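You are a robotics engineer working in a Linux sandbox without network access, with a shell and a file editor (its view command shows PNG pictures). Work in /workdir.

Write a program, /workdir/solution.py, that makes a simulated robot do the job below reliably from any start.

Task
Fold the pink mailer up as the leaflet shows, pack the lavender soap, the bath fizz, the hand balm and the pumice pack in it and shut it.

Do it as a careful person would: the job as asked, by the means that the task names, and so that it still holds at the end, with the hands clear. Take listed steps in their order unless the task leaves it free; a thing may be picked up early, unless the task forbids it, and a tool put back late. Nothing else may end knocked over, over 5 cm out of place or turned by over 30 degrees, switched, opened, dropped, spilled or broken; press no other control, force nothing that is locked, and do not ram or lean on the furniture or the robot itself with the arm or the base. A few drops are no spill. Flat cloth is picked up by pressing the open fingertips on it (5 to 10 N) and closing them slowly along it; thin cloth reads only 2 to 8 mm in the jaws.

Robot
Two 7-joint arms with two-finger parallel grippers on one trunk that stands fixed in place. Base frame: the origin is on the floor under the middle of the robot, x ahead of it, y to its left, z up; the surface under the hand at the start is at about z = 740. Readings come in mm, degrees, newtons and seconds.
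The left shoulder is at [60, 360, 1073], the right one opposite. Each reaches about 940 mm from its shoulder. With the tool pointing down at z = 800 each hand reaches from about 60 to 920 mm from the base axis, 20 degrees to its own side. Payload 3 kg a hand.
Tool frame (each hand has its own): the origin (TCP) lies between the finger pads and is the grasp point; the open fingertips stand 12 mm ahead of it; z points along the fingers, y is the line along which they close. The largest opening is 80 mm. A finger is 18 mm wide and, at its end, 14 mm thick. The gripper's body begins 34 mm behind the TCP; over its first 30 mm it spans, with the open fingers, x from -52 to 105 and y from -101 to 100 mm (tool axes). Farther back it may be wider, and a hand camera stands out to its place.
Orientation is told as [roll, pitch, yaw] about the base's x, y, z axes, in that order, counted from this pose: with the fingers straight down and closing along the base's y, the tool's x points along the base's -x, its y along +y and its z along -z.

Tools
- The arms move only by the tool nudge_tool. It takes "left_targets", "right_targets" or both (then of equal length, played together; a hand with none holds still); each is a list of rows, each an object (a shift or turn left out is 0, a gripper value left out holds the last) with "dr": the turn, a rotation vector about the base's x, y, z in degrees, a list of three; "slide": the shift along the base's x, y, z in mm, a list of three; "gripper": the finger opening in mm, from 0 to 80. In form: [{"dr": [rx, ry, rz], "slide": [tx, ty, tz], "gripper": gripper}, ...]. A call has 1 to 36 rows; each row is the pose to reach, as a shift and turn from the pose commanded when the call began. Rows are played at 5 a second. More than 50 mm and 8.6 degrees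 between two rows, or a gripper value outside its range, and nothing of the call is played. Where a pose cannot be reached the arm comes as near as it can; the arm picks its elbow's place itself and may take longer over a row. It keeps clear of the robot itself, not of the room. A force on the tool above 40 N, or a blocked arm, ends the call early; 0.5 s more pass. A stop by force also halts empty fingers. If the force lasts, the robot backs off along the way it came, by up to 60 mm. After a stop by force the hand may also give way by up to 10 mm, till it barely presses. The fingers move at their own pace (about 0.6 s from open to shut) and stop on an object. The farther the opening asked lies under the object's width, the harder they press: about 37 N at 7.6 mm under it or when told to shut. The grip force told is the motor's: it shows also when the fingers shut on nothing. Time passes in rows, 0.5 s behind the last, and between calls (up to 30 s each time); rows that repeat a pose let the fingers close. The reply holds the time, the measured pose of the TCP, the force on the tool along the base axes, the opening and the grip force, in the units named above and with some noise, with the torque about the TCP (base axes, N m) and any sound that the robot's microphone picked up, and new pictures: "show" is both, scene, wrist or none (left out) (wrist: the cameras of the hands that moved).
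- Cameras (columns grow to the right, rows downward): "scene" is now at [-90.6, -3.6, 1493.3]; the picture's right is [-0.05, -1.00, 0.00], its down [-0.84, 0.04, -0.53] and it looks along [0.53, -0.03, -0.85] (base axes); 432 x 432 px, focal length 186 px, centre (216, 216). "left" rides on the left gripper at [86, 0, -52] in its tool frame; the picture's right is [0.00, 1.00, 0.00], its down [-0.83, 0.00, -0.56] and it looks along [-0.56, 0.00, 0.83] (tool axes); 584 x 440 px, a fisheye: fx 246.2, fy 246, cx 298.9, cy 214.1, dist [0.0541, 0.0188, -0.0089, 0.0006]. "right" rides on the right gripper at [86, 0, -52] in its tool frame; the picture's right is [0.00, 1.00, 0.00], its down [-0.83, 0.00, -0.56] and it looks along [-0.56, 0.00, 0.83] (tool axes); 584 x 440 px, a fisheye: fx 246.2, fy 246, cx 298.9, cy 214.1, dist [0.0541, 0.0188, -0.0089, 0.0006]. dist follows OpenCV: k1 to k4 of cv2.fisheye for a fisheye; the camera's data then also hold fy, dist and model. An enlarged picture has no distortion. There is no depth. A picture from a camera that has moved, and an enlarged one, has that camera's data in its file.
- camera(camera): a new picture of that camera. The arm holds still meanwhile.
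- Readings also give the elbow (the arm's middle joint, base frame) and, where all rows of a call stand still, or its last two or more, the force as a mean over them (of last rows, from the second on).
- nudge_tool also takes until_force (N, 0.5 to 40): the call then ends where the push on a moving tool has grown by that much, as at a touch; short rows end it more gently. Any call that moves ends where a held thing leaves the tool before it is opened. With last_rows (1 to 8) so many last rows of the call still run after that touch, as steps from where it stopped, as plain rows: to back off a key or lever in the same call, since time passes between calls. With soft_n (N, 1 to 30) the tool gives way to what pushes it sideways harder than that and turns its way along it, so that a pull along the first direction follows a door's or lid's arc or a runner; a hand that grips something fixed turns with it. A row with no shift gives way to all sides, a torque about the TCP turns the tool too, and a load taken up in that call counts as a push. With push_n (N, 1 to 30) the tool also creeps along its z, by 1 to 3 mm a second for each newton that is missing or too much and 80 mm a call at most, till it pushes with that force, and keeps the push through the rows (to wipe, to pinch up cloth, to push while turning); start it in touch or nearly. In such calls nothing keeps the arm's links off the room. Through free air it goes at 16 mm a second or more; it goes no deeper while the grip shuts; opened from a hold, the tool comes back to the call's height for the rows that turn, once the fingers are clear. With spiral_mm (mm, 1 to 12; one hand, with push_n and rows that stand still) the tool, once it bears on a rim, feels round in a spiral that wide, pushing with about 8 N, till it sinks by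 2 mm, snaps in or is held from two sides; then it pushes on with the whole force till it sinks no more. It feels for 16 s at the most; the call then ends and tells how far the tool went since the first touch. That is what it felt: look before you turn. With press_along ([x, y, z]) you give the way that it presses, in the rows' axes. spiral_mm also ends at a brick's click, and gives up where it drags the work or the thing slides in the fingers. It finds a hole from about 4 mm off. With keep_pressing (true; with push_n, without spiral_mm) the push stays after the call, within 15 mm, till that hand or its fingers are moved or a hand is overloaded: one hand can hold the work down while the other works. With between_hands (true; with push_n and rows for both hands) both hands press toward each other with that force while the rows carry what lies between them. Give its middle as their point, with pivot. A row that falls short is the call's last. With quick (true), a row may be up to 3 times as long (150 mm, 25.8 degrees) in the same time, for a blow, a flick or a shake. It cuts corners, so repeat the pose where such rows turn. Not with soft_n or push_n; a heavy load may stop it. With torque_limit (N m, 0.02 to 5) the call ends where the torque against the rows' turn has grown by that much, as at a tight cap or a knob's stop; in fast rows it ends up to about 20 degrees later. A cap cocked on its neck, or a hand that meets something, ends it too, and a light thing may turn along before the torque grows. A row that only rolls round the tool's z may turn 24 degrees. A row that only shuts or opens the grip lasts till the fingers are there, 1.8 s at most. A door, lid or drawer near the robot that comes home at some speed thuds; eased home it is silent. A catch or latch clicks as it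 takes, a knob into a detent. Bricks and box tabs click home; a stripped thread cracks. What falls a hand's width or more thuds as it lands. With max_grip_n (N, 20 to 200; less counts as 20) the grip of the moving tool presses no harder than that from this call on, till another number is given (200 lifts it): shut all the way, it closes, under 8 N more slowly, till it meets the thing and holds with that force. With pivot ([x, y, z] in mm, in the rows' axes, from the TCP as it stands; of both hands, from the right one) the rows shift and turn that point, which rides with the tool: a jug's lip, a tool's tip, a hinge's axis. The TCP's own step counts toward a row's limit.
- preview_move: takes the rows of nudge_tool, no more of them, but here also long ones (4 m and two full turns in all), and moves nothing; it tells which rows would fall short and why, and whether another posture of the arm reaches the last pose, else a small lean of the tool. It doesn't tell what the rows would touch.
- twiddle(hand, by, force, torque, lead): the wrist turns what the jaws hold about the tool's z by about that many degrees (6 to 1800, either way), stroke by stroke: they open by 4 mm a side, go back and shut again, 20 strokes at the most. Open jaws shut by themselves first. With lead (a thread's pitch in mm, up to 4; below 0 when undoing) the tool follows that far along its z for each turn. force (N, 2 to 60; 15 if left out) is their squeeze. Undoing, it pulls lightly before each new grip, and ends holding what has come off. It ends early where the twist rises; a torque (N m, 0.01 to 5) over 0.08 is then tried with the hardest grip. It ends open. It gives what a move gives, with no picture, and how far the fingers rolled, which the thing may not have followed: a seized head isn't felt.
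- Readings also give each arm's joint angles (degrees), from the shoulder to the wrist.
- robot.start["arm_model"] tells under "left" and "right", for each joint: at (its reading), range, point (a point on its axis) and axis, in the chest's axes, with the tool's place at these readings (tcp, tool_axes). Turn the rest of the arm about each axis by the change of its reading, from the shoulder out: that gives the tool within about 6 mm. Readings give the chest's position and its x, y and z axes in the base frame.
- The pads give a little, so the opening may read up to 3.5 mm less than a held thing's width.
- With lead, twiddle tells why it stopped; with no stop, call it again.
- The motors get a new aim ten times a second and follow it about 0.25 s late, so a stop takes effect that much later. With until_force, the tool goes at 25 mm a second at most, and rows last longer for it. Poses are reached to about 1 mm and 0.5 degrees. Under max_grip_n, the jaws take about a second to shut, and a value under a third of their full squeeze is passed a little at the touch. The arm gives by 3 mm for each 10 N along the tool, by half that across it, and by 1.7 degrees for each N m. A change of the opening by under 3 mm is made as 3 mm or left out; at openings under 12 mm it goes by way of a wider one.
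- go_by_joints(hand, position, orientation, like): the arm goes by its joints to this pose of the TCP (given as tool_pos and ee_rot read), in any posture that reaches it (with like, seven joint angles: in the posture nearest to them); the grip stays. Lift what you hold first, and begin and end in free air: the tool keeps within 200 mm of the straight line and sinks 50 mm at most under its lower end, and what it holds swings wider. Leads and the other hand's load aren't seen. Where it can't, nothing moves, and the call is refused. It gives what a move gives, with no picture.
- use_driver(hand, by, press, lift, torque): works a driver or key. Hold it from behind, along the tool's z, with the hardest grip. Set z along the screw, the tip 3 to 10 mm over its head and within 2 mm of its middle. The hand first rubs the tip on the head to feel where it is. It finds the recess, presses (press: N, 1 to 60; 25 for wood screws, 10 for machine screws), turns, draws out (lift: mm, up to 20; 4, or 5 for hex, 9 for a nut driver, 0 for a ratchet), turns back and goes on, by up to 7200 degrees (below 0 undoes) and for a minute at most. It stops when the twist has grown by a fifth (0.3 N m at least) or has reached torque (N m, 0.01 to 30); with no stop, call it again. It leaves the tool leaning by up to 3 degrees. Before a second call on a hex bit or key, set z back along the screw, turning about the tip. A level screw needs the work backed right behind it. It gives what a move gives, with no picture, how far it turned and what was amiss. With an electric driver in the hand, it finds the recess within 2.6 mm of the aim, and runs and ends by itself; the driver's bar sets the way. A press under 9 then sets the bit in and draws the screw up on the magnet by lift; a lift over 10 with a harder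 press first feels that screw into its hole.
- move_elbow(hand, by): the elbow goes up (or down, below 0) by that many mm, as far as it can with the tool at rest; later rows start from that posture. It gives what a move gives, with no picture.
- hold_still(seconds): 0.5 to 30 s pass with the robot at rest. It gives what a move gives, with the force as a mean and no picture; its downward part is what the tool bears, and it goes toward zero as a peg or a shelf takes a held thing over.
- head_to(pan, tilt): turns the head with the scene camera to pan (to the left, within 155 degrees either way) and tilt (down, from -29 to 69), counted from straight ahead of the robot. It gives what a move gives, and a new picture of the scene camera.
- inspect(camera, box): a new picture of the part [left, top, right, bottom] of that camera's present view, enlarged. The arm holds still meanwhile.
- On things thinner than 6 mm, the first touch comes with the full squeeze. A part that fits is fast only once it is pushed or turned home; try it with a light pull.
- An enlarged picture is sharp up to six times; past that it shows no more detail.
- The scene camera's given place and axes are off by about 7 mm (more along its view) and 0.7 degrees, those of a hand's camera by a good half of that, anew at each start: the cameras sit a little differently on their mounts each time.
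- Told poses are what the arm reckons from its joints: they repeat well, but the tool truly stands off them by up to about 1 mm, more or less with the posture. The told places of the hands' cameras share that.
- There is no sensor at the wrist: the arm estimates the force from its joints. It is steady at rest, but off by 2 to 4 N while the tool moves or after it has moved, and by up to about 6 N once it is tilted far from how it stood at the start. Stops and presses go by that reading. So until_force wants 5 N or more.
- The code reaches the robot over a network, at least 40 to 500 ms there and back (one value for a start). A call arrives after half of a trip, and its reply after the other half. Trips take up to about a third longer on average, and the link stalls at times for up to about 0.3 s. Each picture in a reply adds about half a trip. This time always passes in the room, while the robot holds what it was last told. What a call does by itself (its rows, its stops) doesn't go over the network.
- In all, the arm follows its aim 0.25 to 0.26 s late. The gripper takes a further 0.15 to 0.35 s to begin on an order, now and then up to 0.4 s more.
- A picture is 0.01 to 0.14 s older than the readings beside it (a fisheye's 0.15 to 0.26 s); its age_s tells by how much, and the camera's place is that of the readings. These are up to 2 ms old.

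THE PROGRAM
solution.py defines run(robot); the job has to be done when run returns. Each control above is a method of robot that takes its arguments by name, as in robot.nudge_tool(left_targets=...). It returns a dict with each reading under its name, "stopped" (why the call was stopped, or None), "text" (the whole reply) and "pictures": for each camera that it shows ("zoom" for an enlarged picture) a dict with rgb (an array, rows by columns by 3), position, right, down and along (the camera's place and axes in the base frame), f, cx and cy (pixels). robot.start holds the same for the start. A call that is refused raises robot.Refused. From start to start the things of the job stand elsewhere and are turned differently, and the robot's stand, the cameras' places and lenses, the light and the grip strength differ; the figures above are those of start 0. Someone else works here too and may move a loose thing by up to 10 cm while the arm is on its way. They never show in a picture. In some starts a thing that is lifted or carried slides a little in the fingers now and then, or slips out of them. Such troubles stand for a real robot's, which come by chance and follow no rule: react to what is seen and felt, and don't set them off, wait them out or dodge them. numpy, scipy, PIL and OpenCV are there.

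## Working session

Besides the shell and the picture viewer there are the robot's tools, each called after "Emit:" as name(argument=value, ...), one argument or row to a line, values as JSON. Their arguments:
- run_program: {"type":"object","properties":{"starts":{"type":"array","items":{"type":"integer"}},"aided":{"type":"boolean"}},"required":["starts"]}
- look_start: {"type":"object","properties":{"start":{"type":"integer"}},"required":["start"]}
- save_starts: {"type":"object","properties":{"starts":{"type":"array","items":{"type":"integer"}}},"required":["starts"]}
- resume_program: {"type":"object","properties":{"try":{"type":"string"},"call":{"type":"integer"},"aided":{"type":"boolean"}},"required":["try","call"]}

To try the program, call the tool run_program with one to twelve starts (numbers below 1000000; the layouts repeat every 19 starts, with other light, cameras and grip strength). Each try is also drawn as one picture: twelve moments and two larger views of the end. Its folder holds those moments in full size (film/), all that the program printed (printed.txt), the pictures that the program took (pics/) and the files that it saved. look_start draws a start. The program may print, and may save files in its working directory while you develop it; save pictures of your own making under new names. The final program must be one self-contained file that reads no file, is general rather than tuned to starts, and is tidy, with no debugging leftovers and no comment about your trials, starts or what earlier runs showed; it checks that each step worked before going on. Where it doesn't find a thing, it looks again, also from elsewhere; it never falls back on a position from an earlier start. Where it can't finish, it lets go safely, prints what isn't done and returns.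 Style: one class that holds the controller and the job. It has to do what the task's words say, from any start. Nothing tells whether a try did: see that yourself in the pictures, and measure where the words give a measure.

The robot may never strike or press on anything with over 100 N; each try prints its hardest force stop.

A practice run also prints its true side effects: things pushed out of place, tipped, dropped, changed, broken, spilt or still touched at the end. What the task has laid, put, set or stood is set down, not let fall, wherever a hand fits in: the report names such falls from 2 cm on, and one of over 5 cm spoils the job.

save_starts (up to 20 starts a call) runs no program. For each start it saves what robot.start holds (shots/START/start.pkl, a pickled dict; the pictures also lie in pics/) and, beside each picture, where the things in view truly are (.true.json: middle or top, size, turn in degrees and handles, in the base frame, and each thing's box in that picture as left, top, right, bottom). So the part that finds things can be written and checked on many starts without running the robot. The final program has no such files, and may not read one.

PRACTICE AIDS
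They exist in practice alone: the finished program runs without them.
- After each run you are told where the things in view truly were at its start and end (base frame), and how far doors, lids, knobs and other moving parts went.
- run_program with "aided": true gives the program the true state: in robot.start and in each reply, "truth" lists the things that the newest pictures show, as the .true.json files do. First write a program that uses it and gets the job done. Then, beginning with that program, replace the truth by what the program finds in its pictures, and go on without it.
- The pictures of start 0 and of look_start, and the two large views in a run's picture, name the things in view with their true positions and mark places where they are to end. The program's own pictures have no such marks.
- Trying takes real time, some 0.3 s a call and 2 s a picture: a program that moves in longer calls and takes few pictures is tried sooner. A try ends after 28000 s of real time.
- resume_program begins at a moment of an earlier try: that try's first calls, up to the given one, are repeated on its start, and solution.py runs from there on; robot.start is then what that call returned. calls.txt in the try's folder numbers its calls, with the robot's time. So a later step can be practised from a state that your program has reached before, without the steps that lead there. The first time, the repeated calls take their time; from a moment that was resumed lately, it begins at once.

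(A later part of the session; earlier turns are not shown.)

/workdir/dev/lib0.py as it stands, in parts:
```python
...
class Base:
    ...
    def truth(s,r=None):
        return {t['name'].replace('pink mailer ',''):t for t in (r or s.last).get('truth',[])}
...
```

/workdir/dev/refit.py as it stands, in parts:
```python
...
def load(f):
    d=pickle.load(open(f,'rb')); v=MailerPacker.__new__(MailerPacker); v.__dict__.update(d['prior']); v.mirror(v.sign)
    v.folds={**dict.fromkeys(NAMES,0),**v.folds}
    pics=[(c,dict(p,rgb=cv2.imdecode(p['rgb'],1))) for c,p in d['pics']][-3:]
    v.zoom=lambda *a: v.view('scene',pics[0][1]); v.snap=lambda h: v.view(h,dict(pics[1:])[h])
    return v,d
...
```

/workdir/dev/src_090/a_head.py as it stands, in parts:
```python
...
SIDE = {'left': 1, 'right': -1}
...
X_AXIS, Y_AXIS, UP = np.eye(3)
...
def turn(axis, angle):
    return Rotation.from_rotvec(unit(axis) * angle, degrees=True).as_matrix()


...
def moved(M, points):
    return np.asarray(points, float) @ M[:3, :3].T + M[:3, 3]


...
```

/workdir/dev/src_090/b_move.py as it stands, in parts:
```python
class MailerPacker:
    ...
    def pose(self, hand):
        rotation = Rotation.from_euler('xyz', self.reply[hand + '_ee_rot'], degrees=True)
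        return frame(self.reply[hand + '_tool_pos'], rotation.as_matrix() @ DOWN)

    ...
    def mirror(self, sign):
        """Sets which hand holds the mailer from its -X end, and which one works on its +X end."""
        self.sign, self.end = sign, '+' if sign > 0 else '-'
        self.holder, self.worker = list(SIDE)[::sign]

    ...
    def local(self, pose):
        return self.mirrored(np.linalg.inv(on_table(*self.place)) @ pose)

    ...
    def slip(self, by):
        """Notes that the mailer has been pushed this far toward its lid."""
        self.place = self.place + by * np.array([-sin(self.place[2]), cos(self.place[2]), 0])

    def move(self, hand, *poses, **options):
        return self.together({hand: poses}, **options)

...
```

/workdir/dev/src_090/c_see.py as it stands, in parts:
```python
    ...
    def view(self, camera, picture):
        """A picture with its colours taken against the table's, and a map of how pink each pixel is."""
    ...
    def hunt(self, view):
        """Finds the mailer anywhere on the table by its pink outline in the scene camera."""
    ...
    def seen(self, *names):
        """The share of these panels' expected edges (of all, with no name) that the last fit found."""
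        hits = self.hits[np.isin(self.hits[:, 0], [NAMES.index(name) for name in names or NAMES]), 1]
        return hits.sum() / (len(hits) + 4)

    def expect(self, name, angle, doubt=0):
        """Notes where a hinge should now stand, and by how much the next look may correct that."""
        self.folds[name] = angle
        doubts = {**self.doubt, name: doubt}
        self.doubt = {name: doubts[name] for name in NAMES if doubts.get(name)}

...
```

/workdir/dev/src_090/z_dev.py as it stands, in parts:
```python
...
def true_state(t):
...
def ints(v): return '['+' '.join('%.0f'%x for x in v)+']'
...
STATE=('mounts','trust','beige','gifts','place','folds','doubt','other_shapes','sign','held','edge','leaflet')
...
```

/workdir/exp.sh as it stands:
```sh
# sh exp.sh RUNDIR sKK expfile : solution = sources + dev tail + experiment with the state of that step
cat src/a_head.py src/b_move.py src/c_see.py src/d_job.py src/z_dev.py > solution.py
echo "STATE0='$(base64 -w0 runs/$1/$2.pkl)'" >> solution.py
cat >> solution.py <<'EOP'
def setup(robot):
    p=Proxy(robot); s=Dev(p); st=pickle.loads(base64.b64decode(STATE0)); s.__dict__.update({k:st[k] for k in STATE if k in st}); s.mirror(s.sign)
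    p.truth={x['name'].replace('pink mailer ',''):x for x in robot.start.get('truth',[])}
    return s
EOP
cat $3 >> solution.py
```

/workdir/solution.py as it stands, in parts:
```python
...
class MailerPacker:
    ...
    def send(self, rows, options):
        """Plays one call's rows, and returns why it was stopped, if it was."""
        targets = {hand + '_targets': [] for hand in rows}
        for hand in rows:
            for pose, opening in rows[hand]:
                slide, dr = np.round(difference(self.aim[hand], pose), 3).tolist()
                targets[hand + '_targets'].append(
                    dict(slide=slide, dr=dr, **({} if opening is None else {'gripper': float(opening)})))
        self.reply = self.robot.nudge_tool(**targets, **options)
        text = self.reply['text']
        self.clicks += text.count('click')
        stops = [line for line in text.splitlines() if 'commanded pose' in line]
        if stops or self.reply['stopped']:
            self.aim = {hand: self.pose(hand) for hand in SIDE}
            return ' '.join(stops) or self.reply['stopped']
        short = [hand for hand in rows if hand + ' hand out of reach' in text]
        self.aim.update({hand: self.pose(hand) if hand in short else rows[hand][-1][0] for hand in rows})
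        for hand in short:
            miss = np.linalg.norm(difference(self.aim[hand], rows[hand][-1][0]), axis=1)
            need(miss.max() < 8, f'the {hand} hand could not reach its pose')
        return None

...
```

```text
truly, parts that move: pink mailer left lid wing turns from 90 (shut) to 0 (open) degrees: 0 at the start, 0 to 0 on the way, 0 at the end; pink mailer left back ear turns from 90 (shut) to 0 (open) degrees: 0 at the start, 0 to 0 on the way, 0 at the end; pink mailer left inner wall turns from 90 (shut) to 0 (open) degrees: -0 at the start, -0 to -0 on the way, 0 at the end; pink mailer left wall top turns from 90 (shut) to 0 (open) degrees: -0 at the start, -0 to -0 on the way, -0 at the end; pink mailer left outer wall turns from 90 (shut) to 0 (open) degrees: -0 at the start, -0 to 3.2 on the way, 0 at the end; pink mailer lid turns from 90 (shut) to 0 (open) degrees: -0 at the start, -0.4 to 0.3 on the way, -0.4 at the end; pink mailer tuck flap turns from 90 (shut) to 0 (open) degrees: -0 at the start, -0 to -0 on the way, 0 at the end; pink mailer back wall turns from 90 (shut) to 0 (open) degrees: -0 at the start, -0 to 54.4 on the way, 18.9 at the end
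Could not raise the front and back walls: stopped in row 5 (right hand): the force on the tool passed its limit at 40 N (the readings are from after the stop); the commanded pose is now the measured one
Could not raise the front and back walls: the front wall is not under the fingers
Could not raise the front and back walls: the mailer is not to be seen
Could not raise the front and back walls: the mailer is not to be seen
Could not raise the front and back walls: the mailer is not to be seen
Could not raise the front and back walls: the mailer is not to be seen
Could not raise the front and back walls: the mailer is not to be seen
Could not raise the front and back walls: the mailer is not to be seen
Not done: raise the front and back walls; turn the mailer round; fold in the first front ear; fold in the first back ear; fold up the first side; fold in the second front ear; fold in the second back ear; fold up the second side; pack the lavender soap; pack the bath fizz; pack the hand balm; pack the pumice pack; crease the wings and the tuck; shut the lid

start 111: the program ran to its end; ended at 550 s after 307 calls; force stops 0; side effects: none; picture: runs/090_start111/film.png
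truly, at the start (base frame, mm): pink mailer middle [491.0, -85.0, 741.0], turned -154.0 degrees; lavender soap middle [367.0, 335.0, 749.0], turned -147.0 degrees; pink mailer inside top [493.0, -89.0, 743.0], turned -154.0 degrees; bath fizz middle [636.0, 137.0, 749.0], turned -174.0 degrees; hand balm middle [341.0, -428.0, 749.0], turned 168.0 degrees; pumice pack middle [483.0, -463.0, 749.0], turned -64.0 degrees; pink mailer right lid wing middle [463.0, -276.0, 741.0], turned to 0.0 degrees (shut 90.0, open 0.0); pink mailer tuck flap middle [593.0, -297.0, 741.0], turned to -0.0 degrees (shut 90.0, open 0.0); pink mailer right back ear middle [420.0, -207.0, 741.0], turned to 0.0 degrees (shut 90.0, open 0.0); pink mailer left front ear middle [562.0, 37.0, 741.0], turned to -0.0 degrees (shut 90.0, open 0.0); pink mailer lid middle [560.0, -229.0, 741.0], turned to -0.0 degrees (shut 90.0, open 0.0); pink mailer left wall top middle [635.0, -16.0, 741.0], turned to -0.0 degrees (shut 90.0, open 0.0); pink mailer left inner wall middle [663.0, -2.0, 741.0], turned to -0.0 degrees (shut 90.0, open 0.0); pink mailer left outer wall middle [606.0, -30.0, 741.0], turned to -0.0 degrees (shut 90.0, open 0.0); pink mailer back wall middle [526.0, -158.0, 741.0], turned to -0.0 degrees (shut 90.0, open 0.0); pink mailer front wall middle [456.0, -13.0, 741.0], turned to 0.0 degrees (shut 90.0, open 0.0)
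truly, at the end (base frame, mm): pink mailer middle [479.0, 3.0, 741.0], turned -89.0 degrees; pink mailer left wall top middle [478.0, 98.0, 800.0], turned to 90.2 degrees (shut 90.0, open 0.0); pink mailer right wall top middle [480.0, -92.0, 799.0], turned to 90.5 degrees (shut 90.0, open 0.0); pink mailer left outer wall middle [478.0, 102.0, 771.0], turned to 89.5 degrees (shut 90.0, open 0.0); pink mailer right outer wall middle [480.0, -96.0, 771.0], turned to 89.5 degrees (shut 90.0, open 0.0); pink mailer right front ear middle [451.0, -92.0, 769.0], turned to 89.4 degrees (shut 90.0, open 0.0); pink mailer left inner wall middle [478.0, 94.0, 771.0], turned to 89.0 degrees (shut 90.0, open 0.0); pink mailer left lid wing middle [480.0, 87.0, 776.0], turned to 98.0 degrees (shut 90.0, open 0.0); pink mailer right inner wall middle [480.0, -88.0, 771.0], turned to 88.8 degrees (shut 90.0, open 0.0); pink mailer right lid wing middle [481.0, -79.0, 777.0], turned to 103.3 degrees (shut 90.0, open 0.0); pink mailer lid middle [480.0, 3.0, 797.0], turned to 91.5 degrees (shut 90.0, open 0.0); pink mailer front wall middle [427.0, 3.0, 770.0], turned to 89.2 degrees (shut 90.0, open 0.0); pink mailer tuck flap middle [430.0, 3.0, 769.0], turned to 88.0 degrees (shut 90.0, open 0.0); pink mailer back wall middle [530.0, 3.0, 771.0], turned to 91.2 degrees (shut 90.0, open 0.0)
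truly, parts that move: pink mailer right lid wing turns from 90 (shut) to 0 (open) degrees: 0 at the start, -0.7 to 172 on the way, 103.3 at the end; pink mailer tuck flap turns from 90 (shut) to 0 (open) degrees: -0 at the start, -0 to 113.4 on the way, 88 at the end; pink mailer right back ear turns from 90 (shut) to 0 (open) degrees: 0 at the start, -13.4 to 145.5 on the way, 89.4 at the end; pink mailer left front ear turns from 90 (shut) to 0 (open) degrees: -0 at the start, -27.8 to 163.9 on the way, 89.4 at the end; pink mailer lid turns from 90 (shut) to 0 (open) degrees: -0 at the start, -27 to 91.5 on the way, 91.5 at the end; pink mailer left wall top turns from 90 (shut) to 0 (open) degrees: -0 at the start, -0 to 98.8 on the way, 90.2 at the end; pink mailer left inner wall turns from 90 (shut) to 0 (open) degrees: -0 at the start, -0 to 108.7 on the way, 89 at the end; pink mailer left outer wall turns from 90 (shut) to 0 (open) degrees: -0 at the start, -0 to 90.4 on the way, 89.5 at the end
The mailer is folded, packed and shut.
```

```bash
cd /workdir; cmp solution.py dev/solution_090.py && echo same; ls runs/090_start110; ls runs/090_start110/pics | grep png | tr '\n' ' '; awk '$1>=60 && $1<=165' runs/090_start110/calls.txt | sed 's/ s / /; s/nudge_tool/n/' | tr '\n' ';'
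```

```text
same
calls.txt
film
film.png
pics
printed.txt
solution.py
000_left.png 000_right.png 000_scene.png 002_scene.png 004_scene.png 005_zoom.png 006_left.png 007_right.png 011_zoom.png 012_left.png 013_right.png 017_zoom.png 018_zoom.png 019_left.png 020_right.png 022_left.png 033_right.png 045_right.png 057_left.png 068_zoom.png 069_left.png 070_right.png 073_zoom.png 074_left.png 075_right.png 088_zoom.png 089_left.png 090_right.png 094_zoom.png 095_left.png 096_right.png 129_zoom.png 130_left.png 131_right.png 135_zoom.png 136_left.png 137_right.png 163_zoom.png 164_left.png 165_right.png 167_scene.png 168_zoom.png 169_left.png 170_right.png 172_scene.png 173_zoom.png 174_left.png 175_right.png 177_scene.png 178_zoom.png 179_left.png 180_right.png 182_scene.png 183_zoom.png 184_left.png 185_right.png 188_zoom.png 189_left.png 190_right.png 193_scene.png 194_zoom.png 195_left.png 196_right.png 198_scene.png 199_zoom.png 200_left.png 201_right.png 203_scene.png 204_zoom.png 205_left.png 206_right.png 208_scene.png 209_zoom.png 210_left.png 211_right.png 214_zoom.png 215_left.png 216_right.png 218_scene.png 219_zoom.png 220_left.png 221_right.png 223_scene.png 224_zoom.png 225_left.png 226_right.png 228_scene.png 229_zoom.png 230_left.png 231_right.png 233_scene.png 234_zoom.png 235_left.png 236_right.png 239_zoom.png 240_left.png 241_right.png 243_scene.png 244_zoom.png 245_left.png 246_right.png 248_scene.png 249_zoom.png 250_left.png 251_right.png 253_scene.png 254_zoom.png 255_left.png 256_right.png 258_scene.png 259_zoom.png 260_left.png 261_right.png 264_zoom.png 265_left.png 266_right.png 268_scene.png 269_zoom.png 270_left.png 271_right.png 273_scene.png 274_zoom.png 275_left.png 276_right.png 278_scene.png 279_zoom.png 280_left.png 281_right.png 283_scene.png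 284_zoom.png 285_left.png 286_right.png 289_zoom.png 290_left.png 291_right.png 293_scene.png 294_zoom.png 295_left.png 296_right.png 298_scene.png 299_zoom.png 300_left.png 301_right.png 303_scene.png 304_zoom.png 305_left.png 306_right.png 308_scene.png 309_zoom.png 310_left.png 311_right.png 60 82.7 inspect;61 82.9 camera;62 83.2 camera;63 84.8 n;64 87.2 n;65 88.2 n;66 90.2 n;67 91.0 n;68 92.8 n;69 95.9 n;70 97.9 n;71 101.0 n;72 101.2 inspect;73 101.5 camera;74 101.7 camera;75 105.9 n;76 108.7 go_by_joints;77 108.9 inspect;78 109.2 camera;79 109.4 camera;80 111.7 n;81 115.1 n;82 117.3 n;83 118.2 n;84 120.3 n;85 121.2 n;86 123.1 n;87 131.1 n;88 131.9 n;89 134.7 n;90 138.6 n;91 142.5 n;92 145.8 n;93 149.7 n;94 151.8 n;95 153.5 n;96 154.8 n;97 156.2 n;98 157.9 n;99 159.4 n;100 163.7 go_by_joints;101 164.6 n;102 166.1 n;103 168.6 n;104 171.7 n;105 171.9 inspect;106 172.1 camera;107 172.4 camera;108 179.3 n;109 183.0 go_by_joints;110 183.2 inspect;111 183.4 camera;112 183.7 camera;113 185.7 n;114 187.8 n;115 188.7 n;116 190.8 n;117 194.7 n;118 198.0 n;119 201.8 n;120 203.9 n;121 206.4 n;122 208.5 n;123 209.8 n;124 211.1 n;125 212.3 n;126 214.4 n;127 215.9 n;128 218.4 n;129 221.6 n;130 222.5 n;131 224.0 n;132 225.7 n;133 228.8 n;134 229.0 inspect;135 229.2 camera;136 229.5 camera;137 236.3 n;138 236.5 camera;139 237.7 inspect;140 237.9 camera;141 238.2 camera;142 244.5 n;143 244.7 camera;144 245.5 inspect;145 245.8 camera;146 246.1 camera;147 253.9 n;148 254.1 camera;149 255.2 inspect;150 255.5 camera;151 255.8 camera;152 262.2 n;153 262.4 camera;154 263.6 inspect;155 263.9 camera;156 264.2 camera;157 269.9 n;158 271.9 n;159 272.1 inspect;160 272.4 camera;161 272.7 camera;162 277.7 n;163 277.9 camera;164 278.8 inspect;165 279.1 camera;
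```

View /workdir/runs/090_start110/film.png

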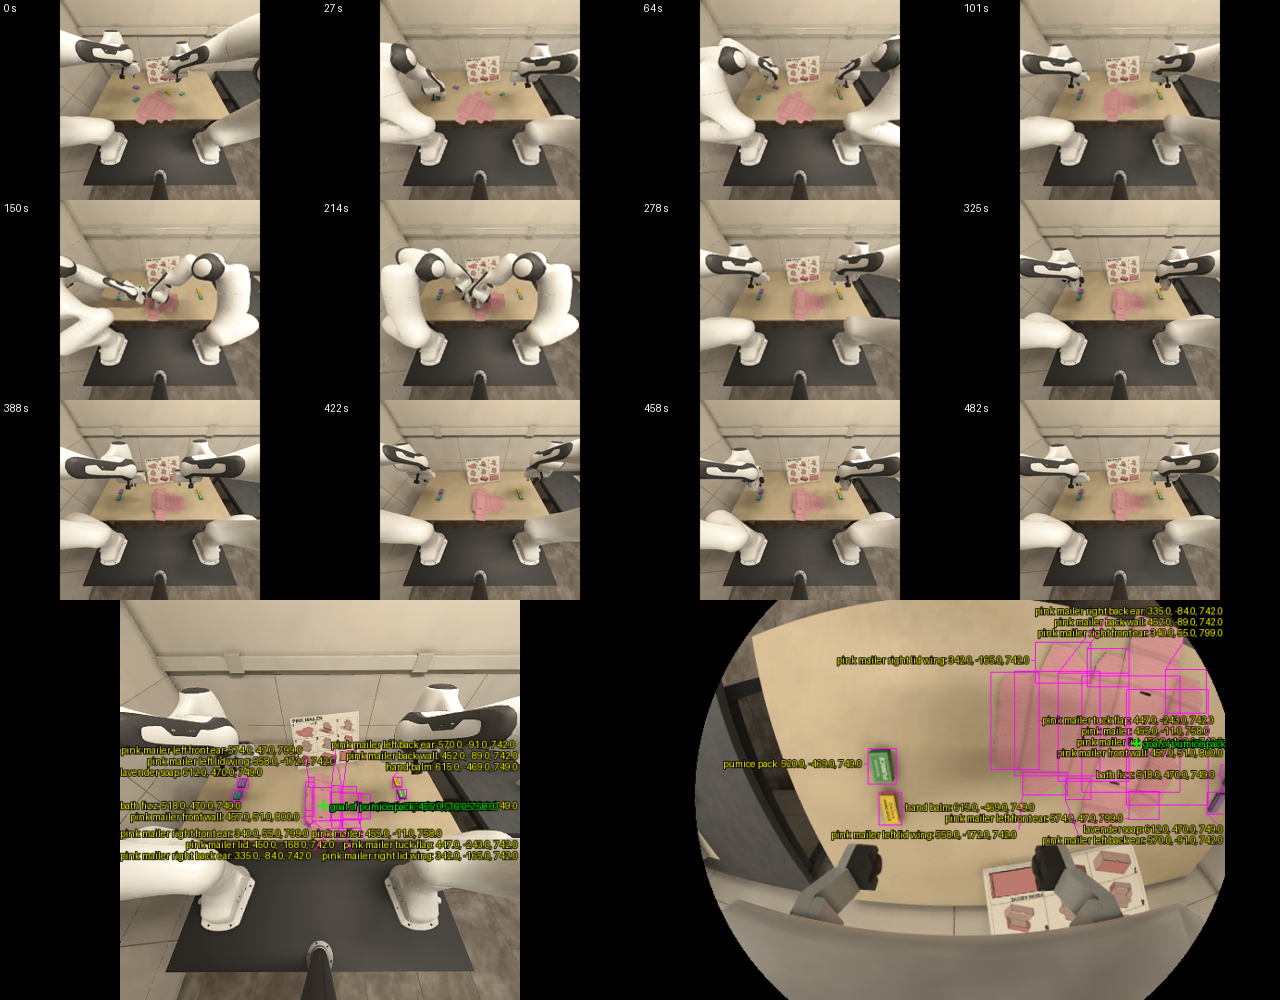

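```bash
cd /workdir; python3 - <<'E'
from PIL import Image
d='runs/090_start110/pics/'
rows=[['129_zoom','130_left','131_right'],['135_zoom','136_left','137_right'],['163_zoom','164_left','165_right']]
W=Image.new('RGB',(440+584*2,440*3))
for r,row in enumerate(rows):
    x=0
    for n in row:
        im=Image.open(d+n+'.png').convert('RGB')
        if 'zoom' in n: im=im.resize((440,440))
        W.paste(im,(x,440*r)); x+=im.width
W.save('dev/v110.png')
E
cat runs/090_start110/pics/163_zoom.json; cat runs/090_start110/pics/164_left.json; mkdir -p dev/p110; cp runs/090_start110/pics/0* runs/090_start110/pics/1[0-7]* dev/p110/
```

```text
{"position": [-84.1, 0.1, 1501.0], "right": [0.0023, -1.0, 0.0], "down": [-0.7885, -0.0018, -0.6151], "along": [0.6151, 0.0014, -0.7885], "f": 841.1, "cx": 216.0, "cy": 178.4, "age_s": 0.107}{"position": [344.6, 328.5, 1083.7], "right": [-0.0028, 1.0, -0.0], "down": [0.8266, 0.0024, 0.5627], "along": [0.5627, 0.0016, -0.8266], "f": 246.2, "cx": 298.9, "cy": 214.1, "fy": 246.0, "dist": [0.0541, 0.0188, -0.0089, 0.0006], "model": "fisheye", "age_s": 0.202}
```

View /workdir/dev/v110.png

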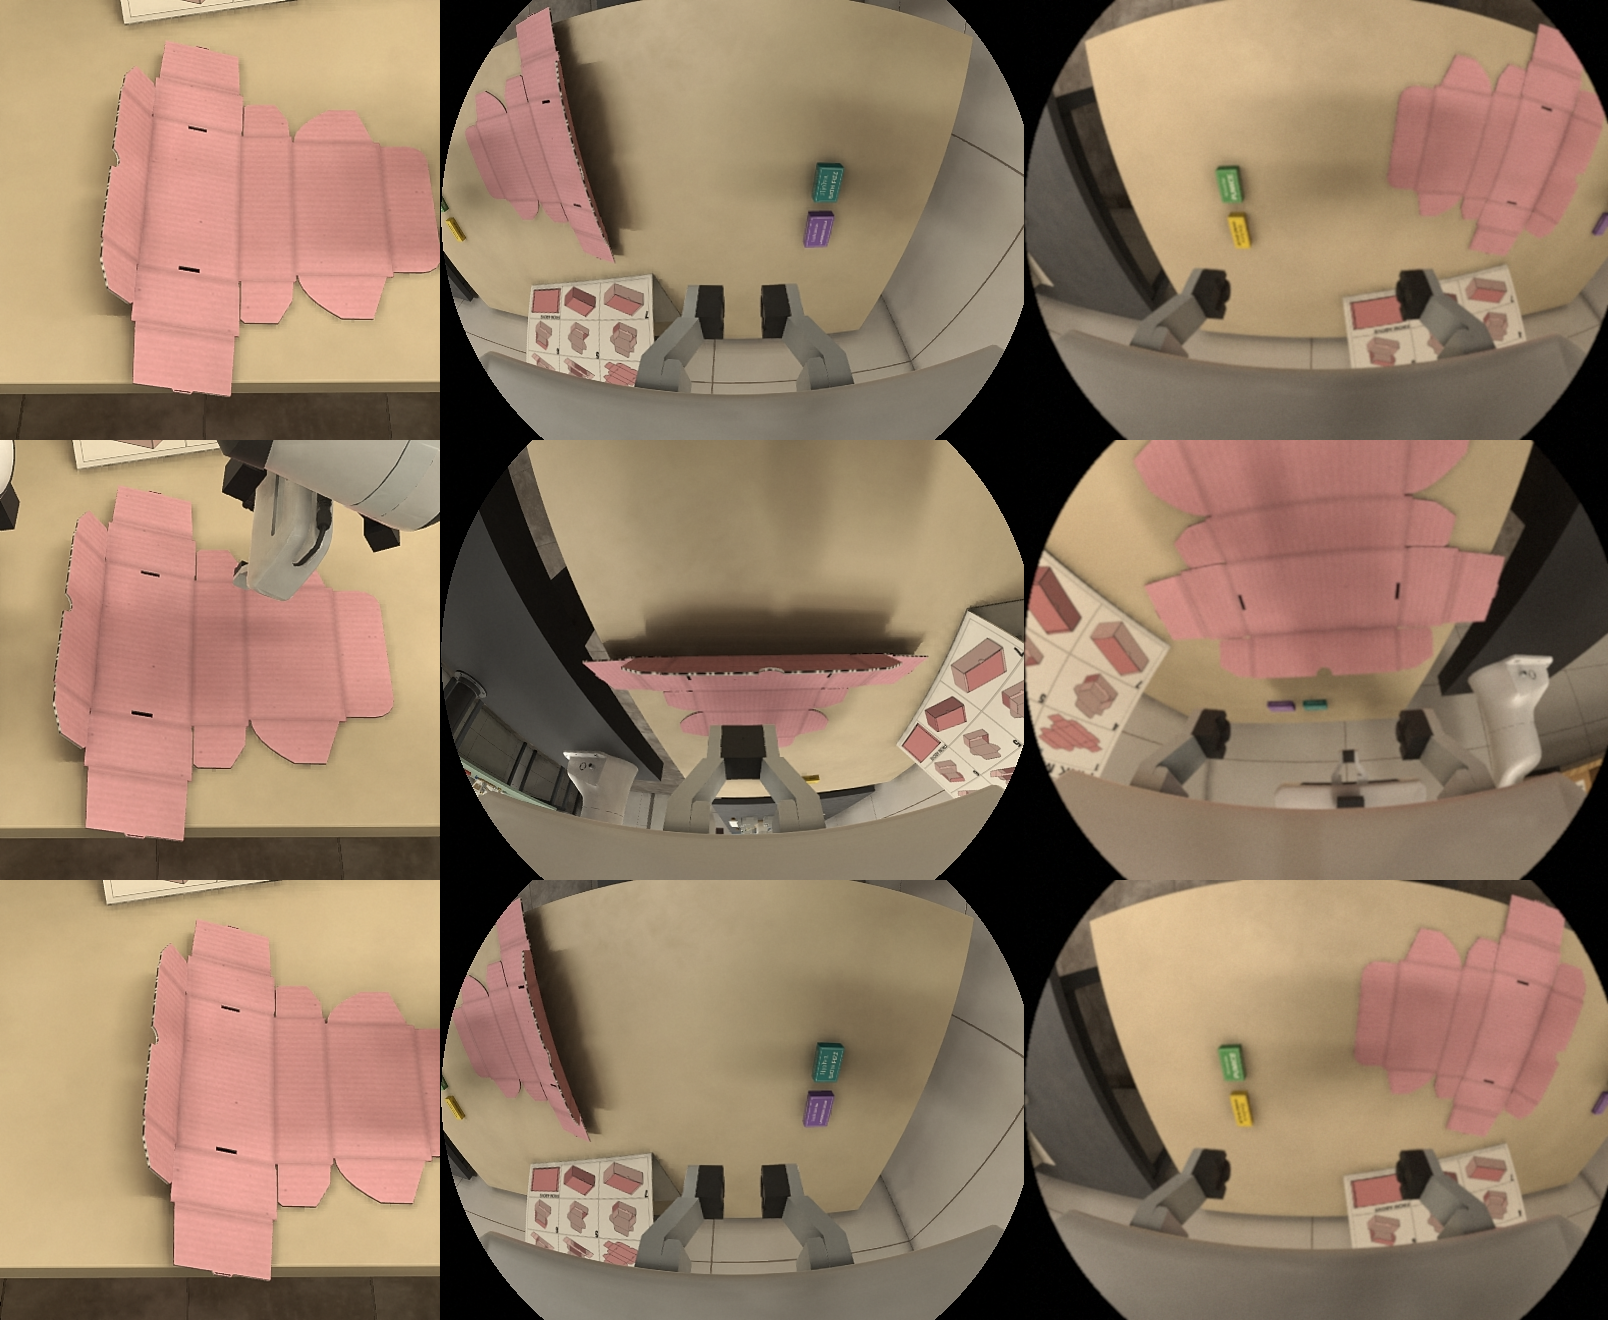

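```bash
cd /workdir; cat > dev/p110.py <<'E'
exec(open('/workdir/dev/refit.py').read())
import json
from PIL import Image
def pic(n,D='/workdir/dev/p110/'):
    f=glob.glob(D+'%03d_*.png'%n)[0]; p={k:np.array(v) if isinstance(v,list) else v for k,v in json.load(open(f[:-4]+'.json')).items()}; p['rgb']=np.array(Image.open(f).convert('RGB')); return p
class R: start={h+k:[0,0,0] for h in SIDE for k in('_ee_rot','_tool_pos')}
v=MailerPacker(R)
def feed(n): v.zoom=lambda *a: v.view('scene',pic(n)); v.snap=lambda h: v.view(h,pic(n+1+(h=='right')))
def fit(n,*a):
    feed(n); ok=v.fit(*a); print(n,ok,'%.2f'%v.seen(),ints(v.place),{k:round(x) for k,x in v.folds.items() if x}); return ok
def shapes():
    v.expect('base',0); v.expect('front',45,50); v.expect('back',50,45)
    v.other_shapes=[{'base':(a,4),'back':(a,4)} for a in range(8,41,5)]
v.scene=v.view('scene',pic(2)); v.hunt(v.view('scene',pic(4))); fit(5,20,.55,True); fit(11,14,.5,True); fit(68,28,.55,True); fit(73,14,.5,True)
v.place=np.array([455,70,180.]); fit(88,28,.55,True); fit(94,14,.5,True); shapes(); v.slip(6)
fit(129,28,.48,False); fit(135,14,.25,False); shapes(); v.slip(6); print(ints(v.place))
pickle.dump({k:getattr(v,k) for k in STATE if hasattr(v,k)}|{'sign':-1},open('/workdir/runs/090_start110/s03.pkl','wb'))
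fit(163,28,.48,False); v.hunt(v.view('scene',pic(167))); print('hunt',ints(v.place)); fit(168,20,.48,False)
E
python3 dev/p110.py
cat > dev/e10.py <<'E'
def run(robot):
    s=setup(robot); h=s.holder; s.mirror(-1); h=s.holder
    def show(tag):
        r=s.reply; R=turn(UP,s.place[2]); tp,tf=true_state(s.robot.truth)
        print(tag,'H',np.round(moved(s.local(s.pose(h)),(0,0,12)),1),'F',ints(R.T@r[h+'_wrist_force']),'W',np.round(moved(s.local(s.pose(s.worker)),(0,0,12)),1),'F',ints(R.T@r[s.worker+'_wrist_force']),'fr',tf.get('front'),'ba',tf.get('back'),ints(R.T[:2,:2]@(tp-s.place)[:2]),s.robot.truth['pink mailer']['centre'][2])
    show('start')
    for angles in ([45,55,65,75],[85,95,105],[115,125,135,139]):
        try: s.move(s.worker,*map(s.behind_front,angles),step=5,retries=0)
        except RuntimeError as e: print(e)
        show(angles[-1])
E
sh exp.sh 090_start110 s03 dev/e10.py
```

```text
5 True 0.87 [413 93 154] {}
11 True 0.81 [415 94 154] {}
68 True 0.87 [415 94 154] {}
73 True 0.67 [415 94 154] {}
88 True 0.90 [453 68 179] {}
94 True 0.85 [453 67 179] {}
129 True 0.92 [456 46 179] {'base': 17, 'front': 42, 'back': 17}
135 True 0.79 [456 46 179] {'base': 17, 'front': 42, 'back': 17}
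[456 40 179]
163 False 0.46 [456 40 179] {'front': 45, 'back': 50}
hunt [360 -120 -44]
168 False 0.10 [360 -120 -44] {'front': 45, 'back': 50}
```

Emit:
resume_program(
  try="090_start110",
  call=119,
  aided=true,
)

```text
start 110: the program ran to its end; ended at 208 s after 3 calls; force stops 1, the hardest at 40 N; side effects: gift box is still touched; gift box front is still touched; gift box lid is still touched; picture: runs/091_start110/film.png
truly, at the start (base frame, mm): pink mailer middle [414.0, 93.0, 741.0], turned 154.0 degrees; lavender soap middle [679.0, 302.0, 749.0], turned 72.0 degrees; pink mailer inside top [412.0, 90.0, 743.0], turned 154.0 degrees; bath fizz middle [484.0, 263.0, 749.0], turned 141.0 degrees; hand balm middle [589.0, -96.0, 749.0], turned 44.0 degrees; pumice pack middle [569.0, -265.0, 749.0], turned 128.0 degrees; pink mailer left lid wing middle [441.0, -98.0, 741.0], turned to 0.0 degrees (shut 90.0, open 0.0); pink mailer left back ear middle [485.0, -29.0, 741.0], turned to 0.0 degrees (shut 90.0, open 0.0); pink mailer left inner wall middle [586.0, 9.0, 741.0], turned to -0.0 degrees (shut 90.0, open 0.0); pink mailer left wall top middle [558.0, 23.0, 741.0], turned to -0.0 degrees (shut 90.0, open 0.0); pink mailer left outer wall middle [529.0, 37.0, 741.0], turned to -0.0 degrees (shut 90.0, open 0.0); pink mailer lid middle [344.0, -50.0, 741.0], turned to -0.0 degrees (shut 90.0, open 0.0); pink mailer tuck flap middle [311.0, -118.0, 741.0], turned to -0.0 degrees (shut 90.0, open 0.0); pink mailer back wall middle [379.0, 21.0, 741.0], turned to -0.0 degrees (shut 90.0, open 0.0); pink mailer front wall middle [449.0, 165.0, 741.0], turned to 0.0 degrees (shut 90.0, open 0.0); pink mailer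 right front ear middle [343.0, 216.0, 741.0], turned to -0.0 degrees (shut 90.0, open 0.0)
truly, at the end (base frame, mm): pink mailer middle [455.0, 43.0, 741.0], turned 178.0 degrees; lavender soap middle [612.0, 470.0, 749.0], turned -180.0 degrees; pink mailer inside top [455.0, 39.0, 743.0], turned 178.0 degrees; bath fizz middle [518.0, 470.0, 749.0], turned -180.0 degrees; hand balm middle [615.0, -469.0, 749.0], turned 0.0 degrees; pumice pack middle [520.0, -469.0, 749.0], turned 180.0 degrees; pink mailer front wall middle [457.0, 74.0, 761.0], turned to 137.6 degrees (shut 90.0, open 0.0); pink mailer back wall middle [452.0, -36.0, 749.0], turned to 15.1 degrees (shut 90.0, open 0.0); pink mailer left front ear middle [574.0, 71.0, 762.0], turned to -5.3 degrees (shut 90.0, open 0.0); pink mailer left outer wall middle [583.0, 38.0, 742.0], turned to 0.1 degrees (shut 90.0, open 0.0); pink mailer right front ear middle [340.0, 81.0, 762.0], turned to -5.3 degrees (shut 90.0, open 0.0); pink mailer right outer wall middle [328.0, 49.0, 742.0], turned to 0.1 degrees (shut 90.0, open 0.0); pink mailer right back ear middle [335.0, -30.0, 749.0], turned to 0.1 degrees (shut 90.0, open 0.0); pink mailer left wall top middle [615.0, 37.0, 742.0], turned to -0.0 degrees (shut 90.0, open 0.0); pink mailer left back ear middle [569.0, -40.0, 749.0], turned to 0.0 degrees (shut 90.0, open 0.0); pink mailer lid middle [449.0, -112.0, 770.0], turned to 0.2 degrees (shut 90.0, open 0.0)
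truly, parts that move: pink mailer left lid wing turns from 90 (shut) to 0 (open) degrees: 0 at the start, 0 to 0 on the way, 0 at the end; pink mailer left back ear turns from 90 (shut) to 0 (open) degrees: 0 at the start, 0 to 0 on the way, 0 at the end; pink mailer left inner wall turns from 90 (shut) to 0 (open) degrees: -0 at the start, -0 to -0 on the way, 0 at the end; pink mailer left wall top turns from 90 (shut) to 0 (open) degrees: -0 at the start, -0 to -0 on the way, -0 at the end; pink mailer left outer wall turns from 90 (shut) to 0 (open) degrees: -0 at the start, -0 to 3.2 on the way, 0.1 at the end; pink mailer lid turns from 90 (shut) to 0 (open) degrees: -0 at the start, -0.2 to 0.3 on the way, 0.2 at the end; pink mailer tuck flap turns from 90 (shut) to 0 (open) degrees: -0 at the start, -0 to -0 on the way, 0 at the end; pink mailer back wall turns from 90 (shut) to 0 (open) degrees: -0 at the start, -0 to 54.4 on the way, 15.1 at the end
start H [-9.8 -0.4  7.2] F [2 -1 15] W [ 33.4 -92.2  26.7] F [1 0 -1] fr 50.6 ba 14.6 [2 -6] 741.0
75 H [-9.6  0.6  7.2] F [2 0 14] W [ 33.4 -72.   42.5] F [0 -3 -5] fr 82.2 ba 14.8 [1 -6] 742.0
105 H [-9.3  0.9  7.1] F [2 1 14] W [ 33.8 -48.   46.4] F [-0 -3 -2] fr 109.6 ba 14.8 [1 -5] 741.0
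139 H [-8.7  1.5  7. ] F [2 1 14] W [ 33.8 -25.4  34.5] F [-0 -7 3] fr 137.5 ba 15.1 [1 -4] 741.0
```

```bash
cd /workdir; cat > dev/e10.py <<'E'
def run(robot):
    s=setup(robot); s.mirror(-1); h=s.holder
    r=s.reply; R=turn(UP,s.place[2]); tp,tf=true_state(s.robot.truth)
    print('H',np.round(moved(s.local(s.pose(h)),(0,0,12)),1),'F',ints(R.T@r[h+'_wrist_force']),'W',np.round(moved(s.local(s.pose(s.worker)),(0,0,12)),1),'F',ints(R.T@r[s.worker+'_wrist_force']),'fr',tf.get('front'),'ba',tf.get('back'),ints(R.T[:2,:2]@(tp-s.place)[:2]),s.robot.truth['pink mailer']['centre'][2])
    print(r['text'])
E
sh exp.sh 090_start110 s03 dev/e10.py
```

```text
(no output)
```

Emit:
resume_program(
  try="090_start110",
  call=121,
  aided=true,
)

```text
start 110: the program ran to its end; ended at 206 s after 0 calls; force stops 1, the hardest at 40 N; side effects: gift box is still touched; gift box front is still touched; picture: runs/092_start110/film.png
truly, at the start (base frame, mm): pink mailer middle [414.0, 93.0, 741.0], turned 154.0 degrees; lavender soap middle [679.0, 302.0, 749.0], turned 72.0 degrees; pink mailer inside top [412.0, 90.0, 743.0], turned 154.0 degrees; bath fizz middle [484.0, 263.0, 749.0], turned 141.0 degrees; hand balm middle [589.0, -96.0, 749.0], turned 44.0 degrees; pumice pack middle [569.0, -265.0, 749.0], turned 128.0 degrees; pink mailer left lid wing middle [441.0, -98.0, 741.0], turned to 0.0 degrees (shut 90.0, open 0.0); pink mailer left back ear middle [485.0, -29.0, 741.0], turned to 0.0 degrees (shut 90.0, open 0.0); pink mailer left inner wall middle [586.0, 9.0, 741.0], turned to -0.0 degrees (shut 90.0, open 0.0); pink mailer left wall top middle [558.0, 23.0, 741.0], turned to -0.0 degrees (shut 90.0, open 0.0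); pink mailer left outer wall middle [529.0, 37.0, 741.0], turned to -0.0 degrees (shut 90.0, open 0.0); pink mailer lid middle [344.0, -50.0, 741.0], turned to -0.0 degrees (shut 90.0, open 0.0); pink mailer tuck flap middle [311.0, -118.0, 741.0], turned to -0.0 degrees (shut 90.0, open 0.0); pink mailer back wall middle [379.0, 21.0, 741.0], turned to -0.0 degrees (shut 90.0, open 0.0); pink mailer front wall middle [449.0, 165.0, 741.0], turned to 0.0 degrees (shut 90.0, open 0.0); pink mailer right front ear middle [343.0, 216.0, 741.0], turned to -0.0 degrees (shut 90.0, open 0.0)
truly, at the end (base frame, mm): pink mailer middle [454.0, 32.0, 742.0], turned 175.0 degrees; lavender soap middle [612.0, 470.0, 749.0], turned -180.0 degrees; pink mailer inside top [454.0, 28.0, 744.0], turned 175.0 degrees; bath fizz middle [518.0, 470.0, 749.0], turned -180.0 degrees; hand balm middle [615.0, -469.0, 749.0], turned 0.0 degrees; pumice pack middle [520.0, -469.0, 749.0], turned 180.0 degrees; pink mailer front wall middle [459.0, 90.0, 771.0], turned to 75.1 degrees (shut 90.0, open 0.0); pink mailer back wall middle [448.0, -47.0, 749.0], turned to 16.4 degrees (shut 90.0, open 0.0); pink mailer left front ear middle [576.0, 81.0, 770.0], turned to -0.2 degrees (shut 90.0, open 0.0); pink mailer right outer wall middle [327.0, 42.0, 742.0], turned to 0.3 degrees (shut 90.0, open 0.0); pink mailer right front ear middle [342.0, 99.0, 770.0], turned to -0.3 degrees (shut 90.0, open 0.0); pink mailer right back ear middle [331.0, -36.0, 749.0], turned to 0.1 degrees (shut 90.0, open 0.0); pink mailer left outer wall middle [581.0, 22.0, 742.0], turned to 0.2 degrees (shut 90.0, open 0.0); pink mailer left back ear middle [565.0, -55.0, 749.0], turned to 0.0 degrees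 (shut 90.0, open 0.0); pink mailer right wall top middle [295.0, 45.0, 743.0], turned to -0.0 degrees (shut 90.0, open 0.0); pink mailer lid middle [442.0, -123.0, 770.0], turned to -0.1 degrees (shut 90.0, open 0.0)
truly, parts that move: pink mailer left lid wing turns from 90 (shut) to 0 (open) degrees: 0 at the start, 0 to 0 on the way, 0 at the end; pink mailer left back ear turns from 90 (shut) to 0 (open) degrees: 0 at the start, 0 to 0 on the way, 0 at the end; pink mailer left inner wall turns from 90 (shut) to 0 (open) degrees: -0 at the start, -0 to -0 on the way, -0 at the end; pink mailer left wall top turns from 90 (shut) to 0 (open) degrees: -0 at the start, -0 to -0 on the way, -0 at the end; pink mailer left outer wall turns from 90 (shut) to 0 (open) degrees: -0 at the start, -0 to 0.9 on the way, 0.2 at the end; pink mailer lid turns from 90 (shut) to 0 (open) degrees: -0 at the start, -0.1 to 0.3 on the way, -0.1 at the end; pink mailer tuck flap turns from 90 (shut) to 0 (open) degrees: -0 at the start, -0 to -0 on the way, -0 at the end; pink mailer back wall turns from 90 (shut) to 0 (open) degrees: -0 at the start, -0 to 16.4 on the way, 16.4 at the end
H [-9.3  1.7  8.2] F [2 1 2] W [ 33.1 -63.9  47. ] F [0 -1 -3] fr 75.2 ba 16.4 [2 8] 742.0
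time: 205.6
left_tool_pos: [493.0, 110.3, 796.2]
left_ee_rot: [-18.4, -36.4, -80.2]
left_wrist_force: [-0.3, 1.0, -2.8]
left_wrist_torque: [-0.26, -0.01, 0.22]
left_width: 0.0
left_gripper_force: 33.2
left_joint angles: [23.0, 26.1, -1.9, 130.3, 66.7, 45.6, -122.8]
left_elbow: [257.0, 279.1, 1320.0]
right_tool_pos: [446.4, 33.2, 759.0]
right_ee_rot: [-0.1, -25.6, 88.6]
right_wrist_force: [-1.7, -1.0, 2.1]
right_wrist_torque: [0.04, -0.07, 0.11]
right_width: 79.7
right_gripper_force: 0.1
right_joint angles: [20.8, 37.1, 27.7, 127.1, 62.4, 2.6, -109.7]
right_elbow: [278.9, -235.9, 1281.1]
left joints allow a turn about the tool's z of: [90.0, -240.0]
chest position: [0.0, -0.3, 1072.8]
chest axes: [[1.0, -0.0001, -0.0001], [0.0001, 1.0, 0.0002], [0.0001, -0.0002, 1.0]]
head pan, tilt: [0.1, 52.0]
stops so far: 2, the hardest at 40 N
stopped in row 5 (right hand): the force on the tool passed its limit at 40 N (the readings are from after the stop); the commanded pose is now the measured one
```

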